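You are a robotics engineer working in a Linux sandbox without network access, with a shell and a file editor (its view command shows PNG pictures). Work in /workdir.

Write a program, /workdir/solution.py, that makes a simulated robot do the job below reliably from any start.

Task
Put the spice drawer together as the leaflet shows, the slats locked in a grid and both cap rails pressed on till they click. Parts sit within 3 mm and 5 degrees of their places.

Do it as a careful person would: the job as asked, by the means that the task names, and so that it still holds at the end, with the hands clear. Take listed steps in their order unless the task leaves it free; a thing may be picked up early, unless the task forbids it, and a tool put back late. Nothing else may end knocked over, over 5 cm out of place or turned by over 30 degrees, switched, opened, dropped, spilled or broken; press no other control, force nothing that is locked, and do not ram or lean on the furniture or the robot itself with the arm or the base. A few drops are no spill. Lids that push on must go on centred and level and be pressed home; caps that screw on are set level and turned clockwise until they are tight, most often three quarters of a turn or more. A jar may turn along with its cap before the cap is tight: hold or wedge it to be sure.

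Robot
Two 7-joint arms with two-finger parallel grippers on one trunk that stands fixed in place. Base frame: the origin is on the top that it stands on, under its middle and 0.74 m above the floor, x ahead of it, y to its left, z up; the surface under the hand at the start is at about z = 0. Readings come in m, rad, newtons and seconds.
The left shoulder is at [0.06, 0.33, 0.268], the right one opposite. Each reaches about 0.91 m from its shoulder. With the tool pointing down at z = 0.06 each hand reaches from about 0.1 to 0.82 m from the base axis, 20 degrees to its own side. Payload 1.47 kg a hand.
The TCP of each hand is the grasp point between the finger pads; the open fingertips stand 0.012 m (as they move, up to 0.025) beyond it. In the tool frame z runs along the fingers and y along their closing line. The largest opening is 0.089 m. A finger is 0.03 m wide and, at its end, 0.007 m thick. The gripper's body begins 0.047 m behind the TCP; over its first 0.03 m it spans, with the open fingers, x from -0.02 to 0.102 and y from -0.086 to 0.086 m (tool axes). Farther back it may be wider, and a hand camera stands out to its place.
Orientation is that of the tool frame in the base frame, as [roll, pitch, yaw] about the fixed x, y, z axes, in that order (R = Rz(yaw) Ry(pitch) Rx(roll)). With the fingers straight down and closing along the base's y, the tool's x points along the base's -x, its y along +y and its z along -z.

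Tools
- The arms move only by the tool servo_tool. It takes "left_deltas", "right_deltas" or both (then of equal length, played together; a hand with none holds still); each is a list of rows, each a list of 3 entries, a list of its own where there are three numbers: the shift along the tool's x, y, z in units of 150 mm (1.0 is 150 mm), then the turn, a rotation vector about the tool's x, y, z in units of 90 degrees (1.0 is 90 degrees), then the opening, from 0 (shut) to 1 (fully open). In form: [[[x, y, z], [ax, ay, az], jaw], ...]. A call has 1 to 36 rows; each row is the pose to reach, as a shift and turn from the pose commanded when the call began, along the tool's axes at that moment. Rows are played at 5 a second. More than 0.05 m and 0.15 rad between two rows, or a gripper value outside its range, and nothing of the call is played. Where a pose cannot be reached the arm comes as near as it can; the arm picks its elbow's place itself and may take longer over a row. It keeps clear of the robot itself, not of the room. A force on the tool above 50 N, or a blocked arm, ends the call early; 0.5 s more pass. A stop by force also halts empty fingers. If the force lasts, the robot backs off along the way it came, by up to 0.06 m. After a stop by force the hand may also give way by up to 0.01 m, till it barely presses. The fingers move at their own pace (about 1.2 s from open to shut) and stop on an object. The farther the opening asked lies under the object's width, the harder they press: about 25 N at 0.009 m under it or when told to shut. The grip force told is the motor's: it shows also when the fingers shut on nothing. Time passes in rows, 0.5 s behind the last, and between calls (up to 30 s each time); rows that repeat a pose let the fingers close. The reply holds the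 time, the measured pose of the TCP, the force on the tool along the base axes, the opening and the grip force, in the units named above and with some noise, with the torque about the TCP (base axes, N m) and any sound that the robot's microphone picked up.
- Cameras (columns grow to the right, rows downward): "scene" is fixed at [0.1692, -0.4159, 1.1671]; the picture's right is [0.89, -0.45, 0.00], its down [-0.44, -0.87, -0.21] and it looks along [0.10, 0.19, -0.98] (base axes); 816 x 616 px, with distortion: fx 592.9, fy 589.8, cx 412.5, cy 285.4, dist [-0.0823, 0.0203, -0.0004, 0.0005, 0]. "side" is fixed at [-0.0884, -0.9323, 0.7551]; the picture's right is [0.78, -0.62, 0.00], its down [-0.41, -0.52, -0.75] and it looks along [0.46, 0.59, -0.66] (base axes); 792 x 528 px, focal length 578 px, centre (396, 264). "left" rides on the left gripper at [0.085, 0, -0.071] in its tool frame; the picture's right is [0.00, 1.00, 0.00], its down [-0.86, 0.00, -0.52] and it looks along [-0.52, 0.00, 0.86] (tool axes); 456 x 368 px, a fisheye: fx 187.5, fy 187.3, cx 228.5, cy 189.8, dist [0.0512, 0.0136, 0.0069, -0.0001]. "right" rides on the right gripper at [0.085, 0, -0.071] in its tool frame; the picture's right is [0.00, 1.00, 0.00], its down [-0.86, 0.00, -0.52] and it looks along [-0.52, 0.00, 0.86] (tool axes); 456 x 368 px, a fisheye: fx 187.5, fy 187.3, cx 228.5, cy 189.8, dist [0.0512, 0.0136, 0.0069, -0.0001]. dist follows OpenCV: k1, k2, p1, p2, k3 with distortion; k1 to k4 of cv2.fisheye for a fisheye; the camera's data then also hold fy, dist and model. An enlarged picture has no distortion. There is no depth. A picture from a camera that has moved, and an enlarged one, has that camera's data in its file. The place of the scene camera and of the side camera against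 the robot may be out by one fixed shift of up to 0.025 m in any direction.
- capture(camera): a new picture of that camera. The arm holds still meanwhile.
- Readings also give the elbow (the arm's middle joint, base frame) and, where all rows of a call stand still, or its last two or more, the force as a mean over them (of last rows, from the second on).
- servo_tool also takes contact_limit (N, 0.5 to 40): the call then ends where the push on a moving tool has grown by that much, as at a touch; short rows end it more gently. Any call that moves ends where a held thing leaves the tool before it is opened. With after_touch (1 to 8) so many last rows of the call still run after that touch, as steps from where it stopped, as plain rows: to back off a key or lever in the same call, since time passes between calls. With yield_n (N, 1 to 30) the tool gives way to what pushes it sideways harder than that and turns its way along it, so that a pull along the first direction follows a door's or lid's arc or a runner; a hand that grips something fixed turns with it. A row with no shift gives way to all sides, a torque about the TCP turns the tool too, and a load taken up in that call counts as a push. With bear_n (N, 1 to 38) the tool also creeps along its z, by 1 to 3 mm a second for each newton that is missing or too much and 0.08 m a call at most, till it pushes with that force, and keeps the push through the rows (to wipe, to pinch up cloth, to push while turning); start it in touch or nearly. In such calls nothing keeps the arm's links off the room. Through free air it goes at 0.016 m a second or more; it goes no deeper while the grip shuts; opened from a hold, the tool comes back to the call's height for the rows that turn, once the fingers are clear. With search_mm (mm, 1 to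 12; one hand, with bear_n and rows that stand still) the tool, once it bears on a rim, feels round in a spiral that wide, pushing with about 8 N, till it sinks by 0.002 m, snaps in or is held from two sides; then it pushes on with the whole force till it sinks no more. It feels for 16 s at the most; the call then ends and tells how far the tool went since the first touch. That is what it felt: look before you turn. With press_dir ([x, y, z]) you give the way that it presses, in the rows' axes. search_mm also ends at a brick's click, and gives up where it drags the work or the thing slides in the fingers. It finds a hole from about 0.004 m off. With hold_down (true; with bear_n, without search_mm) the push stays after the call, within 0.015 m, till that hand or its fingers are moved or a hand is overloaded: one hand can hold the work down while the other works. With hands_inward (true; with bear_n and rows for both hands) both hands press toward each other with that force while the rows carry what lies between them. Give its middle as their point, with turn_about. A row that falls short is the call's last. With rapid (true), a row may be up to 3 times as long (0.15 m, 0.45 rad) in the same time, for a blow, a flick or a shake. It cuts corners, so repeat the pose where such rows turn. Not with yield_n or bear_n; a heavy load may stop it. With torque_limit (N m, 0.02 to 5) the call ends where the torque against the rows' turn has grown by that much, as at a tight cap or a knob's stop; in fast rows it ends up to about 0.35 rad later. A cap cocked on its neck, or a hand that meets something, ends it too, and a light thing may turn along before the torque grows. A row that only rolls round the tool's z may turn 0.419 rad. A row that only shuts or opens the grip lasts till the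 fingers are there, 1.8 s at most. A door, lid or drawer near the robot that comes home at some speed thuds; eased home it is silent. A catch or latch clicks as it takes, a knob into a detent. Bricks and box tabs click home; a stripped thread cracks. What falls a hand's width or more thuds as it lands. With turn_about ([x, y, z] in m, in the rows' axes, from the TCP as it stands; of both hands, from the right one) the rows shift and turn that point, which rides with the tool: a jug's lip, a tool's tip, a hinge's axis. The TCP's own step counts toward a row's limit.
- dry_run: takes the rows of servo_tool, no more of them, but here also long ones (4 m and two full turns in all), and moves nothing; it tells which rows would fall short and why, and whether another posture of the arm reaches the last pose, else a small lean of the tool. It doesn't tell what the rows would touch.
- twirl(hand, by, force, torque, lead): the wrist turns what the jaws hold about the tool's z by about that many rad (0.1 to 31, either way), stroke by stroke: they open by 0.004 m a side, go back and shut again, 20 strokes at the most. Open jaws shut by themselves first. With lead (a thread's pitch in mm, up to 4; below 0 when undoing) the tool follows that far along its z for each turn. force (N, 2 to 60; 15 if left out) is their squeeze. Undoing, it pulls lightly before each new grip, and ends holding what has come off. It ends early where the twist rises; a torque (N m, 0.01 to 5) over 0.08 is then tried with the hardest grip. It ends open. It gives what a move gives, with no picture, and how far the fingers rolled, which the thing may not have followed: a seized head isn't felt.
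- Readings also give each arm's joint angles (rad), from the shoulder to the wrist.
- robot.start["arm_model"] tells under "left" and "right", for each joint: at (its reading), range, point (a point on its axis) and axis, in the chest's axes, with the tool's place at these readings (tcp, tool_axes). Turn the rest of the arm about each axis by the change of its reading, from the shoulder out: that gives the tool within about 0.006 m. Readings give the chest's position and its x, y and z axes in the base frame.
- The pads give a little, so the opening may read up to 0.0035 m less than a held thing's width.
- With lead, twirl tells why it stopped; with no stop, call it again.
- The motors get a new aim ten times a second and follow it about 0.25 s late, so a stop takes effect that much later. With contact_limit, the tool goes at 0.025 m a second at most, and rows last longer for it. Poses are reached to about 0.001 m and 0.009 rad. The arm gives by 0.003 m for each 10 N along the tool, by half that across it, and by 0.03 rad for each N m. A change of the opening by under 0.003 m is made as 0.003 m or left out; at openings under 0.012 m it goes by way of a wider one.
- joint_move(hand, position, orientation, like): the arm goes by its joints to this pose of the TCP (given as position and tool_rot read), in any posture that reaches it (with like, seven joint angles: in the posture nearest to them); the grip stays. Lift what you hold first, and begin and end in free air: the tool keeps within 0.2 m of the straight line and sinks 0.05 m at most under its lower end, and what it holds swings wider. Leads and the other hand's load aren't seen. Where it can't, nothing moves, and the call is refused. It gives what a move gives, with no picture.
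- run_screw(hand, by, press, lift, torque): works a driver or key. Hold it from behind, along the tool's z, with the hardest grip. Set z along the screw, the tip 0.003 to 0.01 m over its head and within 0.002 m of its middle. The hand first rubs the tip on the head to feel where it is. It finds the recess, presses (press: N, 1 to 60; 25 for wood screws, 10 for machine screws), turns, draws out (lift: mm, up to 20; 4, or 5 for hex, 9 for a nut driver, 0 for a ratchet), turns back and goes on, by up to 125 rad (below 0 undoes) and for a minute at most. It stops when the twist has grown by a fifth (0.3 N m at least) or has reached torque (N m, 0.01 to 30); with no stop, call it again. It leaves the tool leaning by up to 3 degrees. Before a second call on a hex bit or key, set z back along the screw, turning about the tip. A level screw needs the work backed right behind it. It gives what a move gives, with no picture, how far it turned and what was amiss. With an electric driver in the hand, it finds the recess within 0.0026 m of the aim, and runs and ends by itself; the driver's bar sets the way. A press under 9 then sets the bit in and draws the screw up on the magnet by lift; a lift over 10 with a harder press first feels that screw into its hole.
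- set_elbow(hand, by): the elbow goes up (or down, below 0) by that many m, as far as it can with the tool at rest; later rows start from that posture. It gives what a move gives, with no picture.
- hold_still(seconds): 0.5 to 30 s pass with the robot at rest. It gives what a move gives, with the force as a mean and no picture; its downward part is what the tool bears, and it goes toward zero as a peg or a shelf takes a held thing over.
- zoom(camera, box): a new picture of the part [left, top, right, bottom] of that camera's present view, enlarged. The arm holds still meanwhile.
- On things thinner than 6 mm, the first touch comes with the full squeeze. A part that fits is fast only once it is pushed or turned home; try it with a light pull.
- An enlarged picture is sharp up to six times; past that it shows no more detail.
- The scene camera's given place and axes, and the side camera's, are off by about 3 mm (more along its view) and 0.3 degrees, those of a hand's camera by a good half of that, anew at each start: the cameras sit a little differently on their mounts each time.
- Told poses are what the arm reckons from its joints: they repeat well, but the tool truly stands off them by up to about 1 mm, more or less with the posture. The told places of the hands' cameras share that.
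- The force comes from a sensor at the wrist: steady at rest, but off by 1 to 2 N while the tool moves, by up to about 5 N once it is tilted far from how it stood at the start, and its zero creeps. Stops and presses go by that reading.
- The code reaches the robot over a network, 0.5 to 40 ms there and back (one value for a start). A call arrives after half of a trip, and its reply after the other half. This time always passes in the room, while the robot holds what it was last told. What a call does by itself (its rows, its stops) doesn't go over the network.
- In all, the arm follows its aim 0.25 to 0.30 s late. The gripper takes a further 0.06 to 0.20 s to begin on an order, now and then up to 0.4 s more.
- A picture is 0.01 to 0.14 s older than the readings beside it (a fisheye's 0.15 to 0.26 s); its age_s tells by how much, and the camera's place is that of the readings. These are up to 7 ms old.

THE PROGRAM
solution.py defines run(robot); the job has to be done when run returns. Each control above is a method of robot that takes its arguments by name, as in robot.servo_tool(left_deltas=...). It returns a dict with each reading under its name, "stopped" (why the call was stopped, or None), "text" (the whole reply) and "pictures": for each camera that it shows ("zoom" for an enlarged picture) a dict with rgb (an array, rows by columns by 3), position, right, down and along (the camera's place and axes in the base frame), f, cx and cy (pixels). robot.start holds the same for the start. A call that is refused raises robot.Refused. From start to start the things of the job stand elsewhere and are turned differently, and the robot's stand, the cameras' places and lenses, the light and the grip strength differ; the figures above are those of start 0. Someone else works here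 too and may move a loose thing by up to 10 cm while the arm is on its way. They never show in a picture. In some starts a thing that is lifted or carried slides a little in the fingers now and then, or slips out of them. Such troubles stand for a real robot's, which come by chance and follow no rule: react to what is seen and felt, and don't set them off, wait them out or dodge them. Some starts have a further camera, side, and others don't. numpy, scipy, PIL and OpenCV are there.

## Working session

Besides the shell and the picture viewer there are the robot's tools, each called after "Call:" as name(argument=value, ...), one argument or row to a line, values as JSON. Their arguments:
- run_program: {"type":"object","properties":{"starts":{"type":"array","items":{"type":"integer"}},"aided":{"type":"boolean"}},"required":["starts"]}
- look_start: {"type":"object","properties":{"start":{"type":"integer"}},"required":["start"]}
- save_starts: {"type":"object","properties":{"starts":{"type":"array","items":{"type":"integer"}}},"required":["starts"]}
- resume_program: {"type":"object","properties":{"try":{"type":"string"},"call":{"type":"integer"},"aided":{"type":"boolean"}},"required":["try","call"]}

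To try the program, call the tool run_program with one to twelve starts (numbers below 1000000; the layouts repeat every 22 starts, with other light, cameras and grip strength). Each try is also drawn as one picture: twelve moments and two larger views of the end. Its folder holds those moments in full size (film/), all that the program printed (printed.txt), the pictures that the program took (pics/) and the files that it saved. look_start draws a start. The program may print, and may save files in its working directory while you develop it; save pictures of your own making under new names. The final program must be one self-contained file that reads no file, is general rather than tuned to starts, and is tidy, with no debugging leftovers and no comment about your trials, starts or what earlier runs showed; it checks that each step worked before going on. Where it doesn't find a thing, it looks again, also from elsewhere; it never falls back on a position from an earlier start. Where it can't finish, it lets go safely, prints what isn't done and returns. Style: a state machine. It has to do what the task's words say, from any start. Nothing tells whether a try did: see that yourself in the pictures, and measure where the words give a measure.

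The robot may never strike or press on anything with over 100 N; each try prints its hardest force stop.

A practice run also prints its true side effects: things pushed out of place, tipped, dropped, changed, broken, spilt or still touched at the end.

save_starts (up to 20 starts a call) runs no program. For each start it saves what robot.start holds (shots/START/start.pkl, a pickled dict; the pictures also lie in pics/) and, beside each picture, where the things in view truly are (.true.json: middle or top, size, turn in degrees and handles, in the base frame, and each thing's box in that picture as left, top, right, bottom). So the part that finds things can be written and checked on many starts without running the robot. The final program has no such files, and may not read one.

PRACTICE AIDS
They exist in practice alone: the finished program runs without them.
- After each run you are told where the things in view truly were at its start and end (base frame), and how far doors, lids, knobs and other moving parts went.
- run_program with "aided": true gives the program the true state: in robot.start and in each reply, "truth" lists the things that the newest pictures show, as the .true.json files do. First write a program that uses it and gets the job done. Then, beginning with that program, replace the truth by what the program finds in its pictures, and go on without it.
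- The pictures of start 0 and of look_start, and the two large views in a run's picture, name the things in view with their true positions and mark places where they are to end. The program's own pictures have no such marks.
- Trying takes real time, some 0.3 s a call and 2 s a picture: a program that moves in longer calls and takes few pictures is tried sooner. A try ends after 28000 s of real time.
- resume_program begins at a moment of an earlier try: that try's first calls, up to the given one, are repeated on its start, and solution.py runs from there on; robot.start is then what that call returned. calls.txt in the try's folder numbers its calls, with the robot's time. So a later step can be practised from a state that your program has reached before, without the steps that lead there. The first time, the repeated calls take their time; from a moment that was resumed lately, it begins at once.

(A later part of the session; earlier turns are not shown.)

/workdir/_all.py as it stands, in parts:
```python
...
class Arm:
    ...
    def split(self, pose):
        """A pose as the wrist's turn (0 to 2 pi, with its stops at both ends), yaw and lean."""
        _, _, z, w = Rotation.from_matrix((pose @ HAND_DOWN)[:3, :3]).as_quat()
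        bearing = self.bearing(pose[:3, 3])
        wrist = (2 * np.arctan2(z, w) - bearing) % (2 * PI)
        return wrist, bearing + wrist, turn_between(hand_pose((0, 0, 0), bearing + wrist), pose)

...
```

Call:
run_program(
  starts=[59,60,61,62,63,64,65,66,67,68],
)

```text
start 59: the program ran to its end; ended at 871 s after 470 calls; force stops 0; side effects: none; picture: runs/055_start59/film.png
truly, at the start (base frame, m): drawer back panel middle [0.33, 0.025, 0.04], turned 180.0 degrees; spice drawer front middle [0.33, -0.499, 0.055], turned 0.0 degrees; short divider slat middle [0.33, 0.078, 0.032], turned 0.0 degrees; short divider slat middle [0.33, 0.126, 0.032], turned 0.0 degrees; short divider slat middle [0.33, 0.174, 0.032], turned 0.0 degrees; long divider slat middle [0.33, -0.385, 0.032], turned 0.0 degrees; long divider slat middle [0.33, -0.433, 0.032], turned 0.0 degrees; cap rail middle [0.281, 0.296, 0.007], turned -101.0 degrees; cap rail middle [0.354, -0.646, 0.007], turned 116.0 degrees; drawer leaflet middle [0.614, -0.166, 0.133], turned -89.0 degrees; drawer frame middle [0.315, -0.18, 0.046], turned -90.0 degrees
truly, at the end (base frame, m): drawer back panel middle [0.419, -0.18, 0.043], turned 90.0 degrees; spice drawer front middle [0.188, -0.18, 0.058], turned -90.0 degrees; short divider slat middle [0.315, -0.247, 0.035], turned 0.0 degrees; short divider slat middle [0.315, -0.18, 0.035], turned 0.0 degrees; short divider slat middle [0.315, -0.113, 0.035], turned 0.0 degrees; long divider slat middle [0.349, -0.18, 0.035], turned 90.0 degrees; long divider slat middle [0.281, -0.18, 0.035], turned 90.0 degrees; cap rail middle [0.315, -0.042, 0.086], turned -90.0 degrees; cap rail middle [0.315,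 -0.318, 0.086], turned 90.0 degrees
The drawer is assembled.

start 60: the program ran to its end; ended at 899 s after 494 calls; force stops 0; side effects: none; picture: runs/055_start60/film.png
truly, at the start (base frame, m): drawer back panel middle [0.328, 0.025, 0.04], turned 180.0 degrees; spice drawer front middle [0.33, -0.499, 0.055], turned 0.0 degrees; short divider slat middle [0.33, 0.078, 0.032], turned 0.0 degrees; short divider slat middle [0.33, 0.126, 0.032], turned 0.0 degrees; short divider slat middle [0.33, 0.174, 0.032], turned 0.0 degrees; long divider slat middle [0.33, -0.385, 0.032], turned 0.0 degrees; long divider slat middle [0.33, -0.433, 0.032], turned 0.0 degrees; cap rail middle [0.334, 0.249, 0.007], turned -93.0 degrees; cap rail middle [0.31, -0.557, 0.007], turned -89.0 degrees; drawer leaflet middle [0.608, -0.097, 0.133], turned -90.0 degrees; drawer frame middle [0.315, -0.18, 0.046], turned -90.0 degrees
truly, at the end (base frame, m): drawer back panel middle [0.419, -0.181, 0.043], turned 90.0 degrees; spice drawer front middle [0.189, -0.18, 0.058], turned -90.0 degrees; short divider slat middle [0.315, -0.247, 0.035], turned 0.0 degrees; short divider slat middle [0.315, -0.18, 0.035], turned 0.0 degrees; short divider slat middle [0.315, -0.113, 0.035], turned 0.0 degrees; long divider slat middle [0.349, -0.181, 0.035], turned 90.0 degrees; long divider slat middle [0.282, -0.18, 0.035], turned 90.0 degrees; cap rail middle [0.315, -0.042, 0.086], turned -90.0 degrees; cap rail middle [0.315, -0.318, 0.086], turned -90.0 degrees
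The drawer is assembled.

start 61: the program ran to its end; ended at 730 s after 409 calls; force stops 0; side effects: none; picture: runs/055_start61/film.png
truly, at the start (base frame, m): drawer back panel middle [0.33, 0.025, 0.04], turned 180.0 degrees; spice drawer front middle [0.33, -0.499, 0.055], turned 0.0 degrees; short divider slat middle [0.33, 0.078, 0.032], turned 0.0 degrees; short divider slat middle [0.33, 0.126, 0.032], turned 0.0 degrees; short divider slat middle [0.33, 0.174, 0.032], turned 0.0 degrees; long divider slat middle [0.33, -0.385, 0.032], turned 0.0 degrees; long divider slat middle [0.33, -0.433, 0.032], turned 0.0 degrees; cap rail middle [0.3, 0.297, 0.007], turned 107.0 degrees; cap rail middle [0.4, -0.645, 0.007], turned 85.0 degrees; drawer leaflet middle [0.601, -0.125, 0.133], turned -93.0 degrees; drawer frame middle [0.315, -0.18, 0.046], turned -90.0 degrees
truly, at the end (base frame, m): drawer back panel middle [0.419, -0.181, 0.043], turned 90.0 degrees; spice drawer front middle [0.189, -0.179, 0.058], turned -90.0 degrees; short divider slat middle [0.315, -0.247, 0.035], turned 0.0 degrees; short divider slat middle [0.315, -0.18, 0.035], turned -1.0 degrees; short divider slat middle [0.315, -0.113, 0.035], turned -1.0 degrees; long divider slat middle [0.348, -0.18, 0.035], turned 90.0 degrees; long divider slat middle [0.281, -0.18, 0.035], turned 90.0 degrees; cap rail middle [0.315, -0.042, 0.086], turned 90.0 degrees; cap rail middle [0.315, -0.318, 0.086], turned 90.0 degrees
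The drawer is assembled.

start 62: the program ran to its end; ended at 748 s after 413 calls; force stops 0; side effects: none; picture: runs/055_start62/film.png
truly, at the start (base frame, m): drawer back panel middle [0.33, 0.025, 0.04], turned -180.0 degrees; spice drawer front middle [0.33, -0.499, 0.055], turned 0.0 degrees; short divider slat middle [0.33, 0.078, 0.032], turned 0.0 degrees; short divider slat middle [0.33, 0.126, 0.032], turned 0.0 degrees; short divider slat middle [0.33, 0.174, 0.032], turned 0.0 degrees; long divider slat middle [0.33, -0.385, 0.032], turned 0.0 degrees; long divider slat middle [0.33, -0.433, 0.032], turned 0.0 degrees; cap rail middle [0.341, 0.326, 0.007], turned 97.0 degrees; cap rail middle [0.336, -0.685, 0.007], turned -114.0 degrees; drawer leaflet middle [0.593, -0.078, 0.133], turned -90.0 degrees; drawer frame middle [0.315, -0.18, 0.046], turned -90.0 degrees
truly, at the end (base frame, m): drawer back panel middle [0.419, -0.181, 0.043], turned 90.0 degrees; spice drawer front middle [0.188, -0.18, 0.058], turned -90.0 degrees; short divider slat middle [0.315, -0.247, 0.035], turned 0.0 degrees; short divider slat middle [0.315, -0.18, 0.035], turned 0.0 degrees; short divider slat middle [0.315, -0.113, 0.035], turned 0.0 degrees; long divider slat middle [0.348, -0.179, 0.035], turned 90.0 degrees; long divider slat middle [0.281, -0.18, 0.035], turned 90.0 degrees; cap rail middle [0.315, -0.042, 0.086], turned 90.0 degrees; cap rail middle [0.314, -0.318, 0.086], turned -90.0 degrees
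The drawer is assembled.

start 63: the program ran to its end; ended at 1019 s after 532 calls; force stops 0; side effects: none; picture: runs/055_start63/film.png
truly, at the start (base frame, m): drawer back panel middle [0.33, 0.025, 0.04], turned 180.0 degrees; spice drawer front middle [0.33, -0.499, 0.055], turned 0.0 degrees; short divider slat middle [0.33, 0.078, 0.032], turned 0.0 degrees; short divider slat middle [0.33, 0.126, 0.032], turned 0.0 degrees; short divider slat middle [0.33, 0.174, 0.032], turned 0.0 degrees; long divider slat middle [0.33, -0.385, 0.032], turned 0.0 degrees; long divider slat middle [0.33, -0.433, 0.032], turned 0.0 degrees; cap rail middle [0.345, 0.309, 0.007], turned -128.0 degrees; cap rail middle [0.415, -0.616, 0.007], turned -58.0 degrees; drawer leaflet middle [0.597, -0.149, 0.133], turned -85.0 degrees; drawer frame middle [0.315, -0.18, 0.046], turned -90.0 degrees
truly, at the end (base frame, m): drawer back panel middle [0.419, -0.18, 0.043], turned 90.0 degrees; spice drawer front middle [0.189, -0.179, 0.058], turned -90.0 degrees; short divider slat middle [0.315, -0.246, 0.035], turned 0.0 degrees; short divider slat middle [0.315, -0.179, 0.035], turned 0.0 degrees; short divider slat middle [0.315, -0.112, 0.035], turned 0.0 degrees; long divider slat middle [0.349, -0.179, 0.035], turned 90.0 degrees; long divider slat middle [0.281, -0.179, 0.035], turned 90.0 degrees; cap rail middle [0.315, -0.042, 0.086], turned 90.0 degrees; cap rail middle [0.315, -0.318, 0.086], turned -90.0 degrees
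The drawer is assembled.

start 64: the program ran to its end; ended at 872 s after 466 calls; force stops 0; side effects: none; picture: runs/055_start64/film.png
truly, at the start (base frame, m): drawer back panel middle [0.33, 0.025, 0.04], turned -180.0 degrees; spice drawer front middle [0.33, -0.499, 0.055], turned 0.0 degrees; short divider slat middle [0.33, 0.078, 0.032], turned 0.0 degrees; short divider slat middle [0.33, 0.126, 0.032], turned 0.0 degrees; short divider slat middle [0.33, 0.174, 0.032], turned 0.0 degrees; long divider slat middle [0.33, -0.385, 0.032], turned 0.0 degrees; long divider slat middle [0.33, -0.433, 0.032], turned 0.0 degrees; cap rail middle [0.363, 0.276, 0.007], turned -82.0 degrees; cap rail middle [0.273, -0.646, 0.007], turned 81.0 degrees; drawer leaflet middle [0.604, -0.161, 0.133], turned -87.0 degrees; drawer frame middle [0.315, -0.18, 0.046], turned -90.0 degrees
truly, at the end (base frame, m): drawer back panel middle [0.419, -0.179, 0.043], turned 90.0 degrees; spice drawer front middle [0.188, -0.18, 0.058], turned -90.0 degrees; short divider slat middle [0.315, -0.247, 0.035], turned 0.0 degrees; short divider slat middle [0.315, -0.18, 0.035], turned 0.0 degrees; short divider slat middle [0.315, -0.113, 0.035], turned 0.0 degrees; long divider slat middle [0.349, -0.18, 0.035], turned 90.0 degrees; long divider slat middle [0.281, -0.18, 0.035], turned 90.0 degrees; cap rail middle [0.315, -0.042, 0.086], turned -90.0 degrees; cap rail middle [0.315, -0.318, 0.086], turned 90.0 degrees
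The drawer is assembled.

start 65: the program ran to its end; ended at 731 s after 409 calls; force stops 0; side effects: none; picture: runs/055_start65/film.png
truly, at the start (base frame, m): drawer back panel middle [0.33, 0.025, 0.04], turned -180.0 degrees; spice drawer front middle [0.33, -0.499, 0.055], turned 0.0 degrees; short divider slat middle [0.33, 0.078, 0.032], turned 0.0 degrees; short divider slat middle [0.33, 0.126, 0.032], turned 0.0 degrees; short divider slat middle [0.33, 0.174, 0.032], turned 0.0 degrees; long divider slat middle [0.33, -0.385, 0.032], turned 0.0 degrees; long divider slat middle [0.33, -0.433, 0.032], turned 0.0 degrees; cap rail middle [0.363, 0.26, 0.007], turned -105.0 degrees; cap rail middle [0.416, -0.572, 0.007], turned 85.0 degrees; drawer leaflet middle [0.608, -0.187, 0.133], turned -87.0 degrees; drawer frame middle [0.315, -0.18, 0.046], turned -90.0 degrees
truly, at the end (base frame, m): drawer back panel middle [0.42, -0.181, 0.043], turned 90.0 degrees; spice drawer front middle [0.189, -0.18, 0.058], turned -90.0 degrees; short divider slat middle [0.315, -0.247, 0.035], turned 0.0 degrees; short divider slat middle [0.315, -0.18, 0.035], turned 0.0 degrees; short divider slat middle [0.315, -0.113, 0.035], turned 0.0 degrees; long divider slat middle [0.349, -0.18, 0.035], turned 90.0 degrees; long divider slat middle [0.282, -0.18, 0.035], turned 90.0 degrees; cap rail middle [0.315, -0.042, 0.086], turned -90.0 degrees; cap rail middle [0.315, -0.318, 0.086], turned 90.0 degrees
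The drawer is assembled.

start 66: the program ran to its end; ended at 1026 s after 561 calls; force stops 0; side effects: none; picture: runs/055_start66/film.png
truly, at the start (base frame, m): drawer back panel middle [0.33, 0.025, 0.04], turned -180.0 degrees; spice drawer front middle [0.33, -0.499, 0.055], turned 0.0 degrees; short divider slat middle [0.33, 0.078, 0.032], turned 0.0 degrees; short divider slat middle [0.33, 0.126, 0.032], turned 0.0 degrees; short divider slat middle [0.33, 0.174, 0.032], turned 0.0 degrees; long divider slat middle [0.33, -0.385, 0.032], turned 0.0 degrees; long divider slat middle [0.33, -0.433, 0.032], turned 0.0 degrees; cap rail middle [0.39, 0.282, 0.007], turned -108.0 degrees; cap rail middle [0.36, -0.682, 0.007], turned 91.0 degrees; drawer leaflet middle [0.589, -0.135, 0.133], turned -93.0 degrees; drawer frame middle [0.315, -0.18, 0.046], turned -90.0 degrees
truly, at the end (base frame, m): drawer back panel middle [0.419, -0.18, 0.043], turned 90.0 degrees; spice drawer front middle [0.188, -0.181, 0.058], turned -90.0 degrees; short divider slat middle [0.315, -0.247, 0.035], turned 0.0 degrees; short divider slat middle [0.315, -0.18, 0.035], turned 0.0 degrees; short divider slat middle [0.315, -0.113, 0.035], turned 0.0 degrees; long divider slat middle [0.349, -0.179, 0.035], turned 90.0 degrees; long divider slat middle [0.281, -0.18, 0.035], turned 90.0 degrees; cap rail middle [0.314, -0.042, 0.086], turned -90.0 degrees; cap rail middle [0.315, -0.318, 0.086], turned 90.0 degrees
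The drawer is assembled.

start 67: the program ran to its end; ended at 878 s after 474 calls; force stops 0; side effects: none; picture: runs/055_start67/film.png
truly, at the start (base frame, m): drawer back panel middle [0.33, 0.025, 0.04], turned -180.0 degrees; spice drawer front middle [0.33, -0.499, 0.055], turned 0.0 degrees; short divider slat middle [0.33, 0.078, 0.032], turned 0.0 degrees; short divider slat middle [0.33, 0.126, 0.032], turned 0.0 degrees; short divider slat middle [0.33, 0.174, 0.032], turned 0.0 degrees; long divider slat middle [0.33, -0.385, 0.032], turned 0.0 degrees; long divider slat middle [0.33, -0.433, 0.032], turned 0.0 degrees; cap rail middle [0.319, 0.259, 0.007], turned -79.0 degrees; cap rail middle [0.362, -0.668, 0.007], turned -79.0 degrees; drawer leaflet middle [0.579, -0.139, 0.133], turned -90.0 degrees; drawer frame middle [0.315, -0.18, 0.046], turned -90.0 degrees
truly, at the end (base frame, m): drawer back panel middle [0.419, -0.18, 0.043], turned 90.0 degrees; spice drawer front middle [0.189, -0.18, 0.058], turned -90.0 degrees; short divider slat middle [0.315, -0.247, 0.035], turned 0.0 degrees; short divider slat middle [0.315, -0.18, 0.035], turned 0.0 degrees; short divider slat middle [0.315, -0.113, 0.035], turned 0.0 degrees; long divider slat middle [0.349, -0.179, 0.035], turned 90.0 degrees; long divider slat middle [0.282, -0.179, 0.035], turned 90.0 degrees; cap rail middle [0.315, -0.042, 0.086], turned -90.0 degrees; cap rail middle [0.315, -0.318, 0.086], turned -90.0 degrees
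The drawer is assembled.

start 68: the program ran to its end; ended at 801 s after 444 calls; force stops 0; side effects: none; picture: runs/055_start68/film.png
truly, at the start (base frame, m): drawer back panel middle [0.33, 0.025, 0.04], turned -180.0 degrees; spice drawer front middle [0.33, -0.499, 0.055], turned 0.0 degrees; short divider slat middle [0.33, 0.078, 0.032], turned 0.0 degrees; short divider slat middle [0.33, 0.126, 0.032], turned 0.0 degrees; short divider slat middle [0.33, 0.174, 0.032], turned 0.0 degrees; long divider slat middle [0.33, -0.385, 0.032], turned 0.0 degrees; long divider slat middle [0.33, -0.433, 0.032], turned 0.0 degrees; cap rail middle [0.262, 0.3, 0.007], turned -105.0 degrees; cap rail middle [0.255, -0.632, 0.007], turned -112.0 degrees; drawer frame middle [0.315, -0.18, 0.046], turned -90.0 degrees; drawer leaflet middle [0.585, -0.238, 0.133], turned -91.0 degrees
truly, at the end (base frame, m): drawer back panel middle [0.419, -0.181, 0.043], turned 90.0 degrees; spice drawer front middle [0.188, -0.18, 0.058], turned -90.0 degrees; short divider slat middle [0.315, -0.247, 0.035], turned 0.0 degrees; short divider slat middle [0.315, -0.18, 0.035], turned 0.0 degrees; short divider slat middle [0.315, -0.113, 0.035], turned 0.0 degrees; long divider slat middle [0.349, -0.18, 0.035], turned 90.0 degrees; long divider slat middle [0.281, -0.18, 0.035], turned 90.0 degrees; cap rail middle [0.315, -0.042, 0.086], turned -90.0 degrees; cap rail middle [0.315, -0.318, 0.086], turned -90.0 degrees
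The drawer is assembled.
```

```bash
cd /workdir && cat seq.py && python seq.py 055_; head -12 runs/055_start66/calls.txt | cut -c1-200; ls runs/055_start66 runs/055_start66/film; ls runs/055_start66/pics | head -5
```

```text
import sys,glob
code={'servo_tool':'.','zoom':'Z','joint_move':'j','dry_run':'d','set_elbow':'e'}
for run in sorted(sum((glob.glob(f'runs/{p}*') for p in sys.argv[1:]),[])):
    rows=[l.split() for l in open(run+'/calls.txt')]
    s=''.join(code.get(r[3],'?') for r in rows)
    import re
    rings=[(m.start(),rows[m.start()][1],m.group(0).count('Z')) for m in re.finditer(r'(?:\.{1,2}Z){7,}',s)]
    print(run,len(rows),'aligns',s.count('e'),'look series (call,time,n):',rings)
runs/055_start59 470 aligns 9 look series (call,time,n): [(4, '20.7', 7), (21, '53.7', 11), (220, '433.6', 7), (325, '619.6', 7)]
runs/055_start60 494 aligns 10 look series (call,time,n): [(4, '20.3', 7), (21, '52.6', 11), (57, '168.8', 7), (74, '201.5', 7), (223, '459.7', 7)]
runs/055_start61 409 aligns 9 look series (call,time,n): [(4, '21.2', 7), (21, '53.7', 11)]
runs/055_start62 413 aligns 9 look series (call,time,n): [(4, '20.9', 7), (21, '53.9', 11)]
runs/055_start63 532 aligns 10 look series (call,time,n): [(4, '21.1', 7), (21, '54.0', 11), (222, '446.4', 7), (406, '754.6', 7)]
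runs/055_start64 466 aligns 10 look series (call,time,n): [(4, '20.9', 7), (21, '53.8', 11), (191, '399.5', 7)]
runs/055_start65 409 aligns 9 look series (call,time,n): [(4, '21.0', 7), (21, '53.8', 11)]
runs/055_start66 561 aligns 10 look series (call,time,n): [(4, '20.5', 7), (21, '53.1', 11), (114, '248.9', 7), (145, '316.8', 7), (465, '835.4', 7), (496, '899.0', 7)]
runs/055_start67 474 aligns 10 look series (call,time,n): [(4, '21.1', 7), (21, '54.0', 11), (262, '500.6', 7), (366, '682.0', 7)]
runs/055_start68 444 aligns 9 look series (call,time,n): [(4, '21.4', 7), (21, '54.1', 11), (334, '606.4', 7)]
1 6.8 s servo_tool
2 7.8 s joint_move
3 14.8 s servo_tool
4 16.1 s joint_move
5 20.5 s servo_tool
6 20.5 s zoom
7 23.7 s servo_tool
8 23.7 s zoom
9 26.9 s servo_tool
10 26.9 s zoom
11 29.9 s servo_tool
12 29.9 s zoom
runs/055_start66:
calls.txt
film
film.png
pics
printed.txt
solution.py

runs/055_start66/film:
00_0s.png
01_39s.png
02_66s.png
03_114s.png
04_173s.png
05_249s.png
06_322s.png
07_456s.png
08_563s.png
09_772s.png
10_908s.png
11_1026s.png
000_left.json
000_left.png
000_right.json
000_right.png
000_scene.json
```

View /workdir/runs/055_start66/film.png

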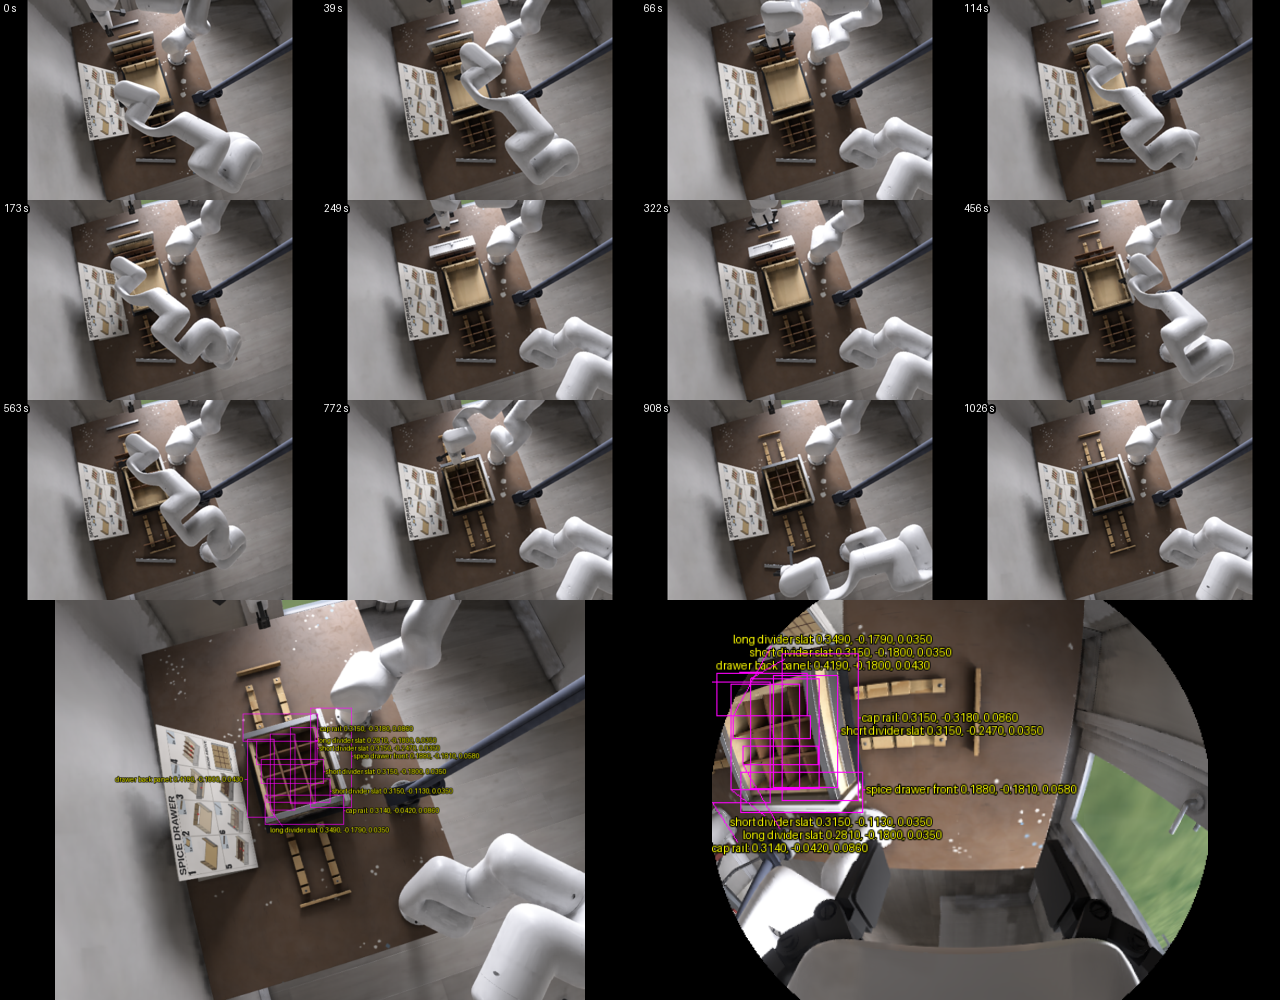

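```bash
cd /workdir && ls runs/055_start66/pics | grep png | sed -n '1,12p;40,46p'; cat > t49.py <<'E'
"""tiles the pictures of each extra search series: t49.py RUNPREFIX OUT"""
import sys,glob,re,cv2,numpy as np
code={'servo_tool':'.','zoom':'Z','joint_move':'j','dry_run':'d','set_elbow':'e'}
rowsout=[]
for run in sorted(glob.glob(f'runs/{sys.argv[1]}*')):
    rows=[l.split() for l in open(run+'/calls.txt')]
    s=''.join(code.get(r[3],'?') for r in rows)
    pics=sorted(glob.glob(run+'/pics/*zoom*.png'))
    for m in list(re.finditer(r'(?:\.{1,2}Z){7,}',s))[2:]:
        n=s[:m.start()].count('Z'); ims=[]
        for k in (n-1,n,n+3):
            im=cv2.imread(pics[k]); h=210; im=cv2.resize(im,(280,h),interpolation=cv2.INTER_AREA)
            im=(255*(im/255.)**0.7).astype(np.uint8)
            cv2.putText(im,f'{run[-2:]} t={rows[m.start()][1]} #{k-n}',(2,14),0,0.5,(0,255,0),1); ims.append(im)
        print(run,rows[m.start()][1],s[max(0,m.start()-30):m.start()])
        rowsout.append(np.hstack(ims))
if len(rowsout)%2: rowsout.append(rowsout[0]*0)
g=[np.hstack(rowsout[i:i+2]) for i in range(0,len(rowsout),2)]
for i in range(0,len(g),4): cv2.imwrite(f'v/{sys.argv[2]}{i//4}.png',np.vstack(g[i:i+4]))
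E
python t49.py 055_ s55_
```

```text
000_left.png
000_right.png
000_scene.png
000_side.png
009_zoom.png
011_zoom.png
014_zoom.png
016_zoom.png
019_zoom.png
021_zoom.png
024_zoom.png
031_zoom.png
154_zoom.png
156_zoom.png
160_zoom.png
178_zoom.png
180_zoom.png
182_zoom.png
184_zoom.png
runs/055_start59 433.6 ...........Z.Zjd.Z............
runs/055_start59 619.6 ............Z.Zjd.Z...........
runs/055_start60 168.8 .Z.Z.Z.Z.Z.Z.Z.Z.j..Z.Z.Z.Z..j
runs/055_start60 201.5 j..Z.Z.Z.Z..j.Z.Z.Z.Z.Z.Z.Z..j
runs/055_start60 459.7 ...........Z.Zjd.Z............
runs/055_start63 446.4 ........Z.Zjd.Z..............j
runs/055_start63 754.6 .....Z.Zj.jd.Z.....Z.........j
runs/055_start64 399.5 ...Z.Zjd.Z.......eZZ.........j
runs/055_start66 248.9 ........Z.Zj..jd.Z............
runs/055_start66 316.8 .Z.Z.Z.Z.Z.Z.Zd.Z......d......
runs/055_start66 835.4 .........Z.Zj.jd.Z.....Z......
runs/055_start66 899.0 .Z.Z.Z.Z.Z.Z.Zd.Z.............
runs/055_start67 500.6 .........Z.Zj..jd.Z...........
runs/055_start67 682.0 ...........Z.Zjd.Z.....Z......
runs/055_start68 606.4 .........Z.Zjd.Z.....Z........
```

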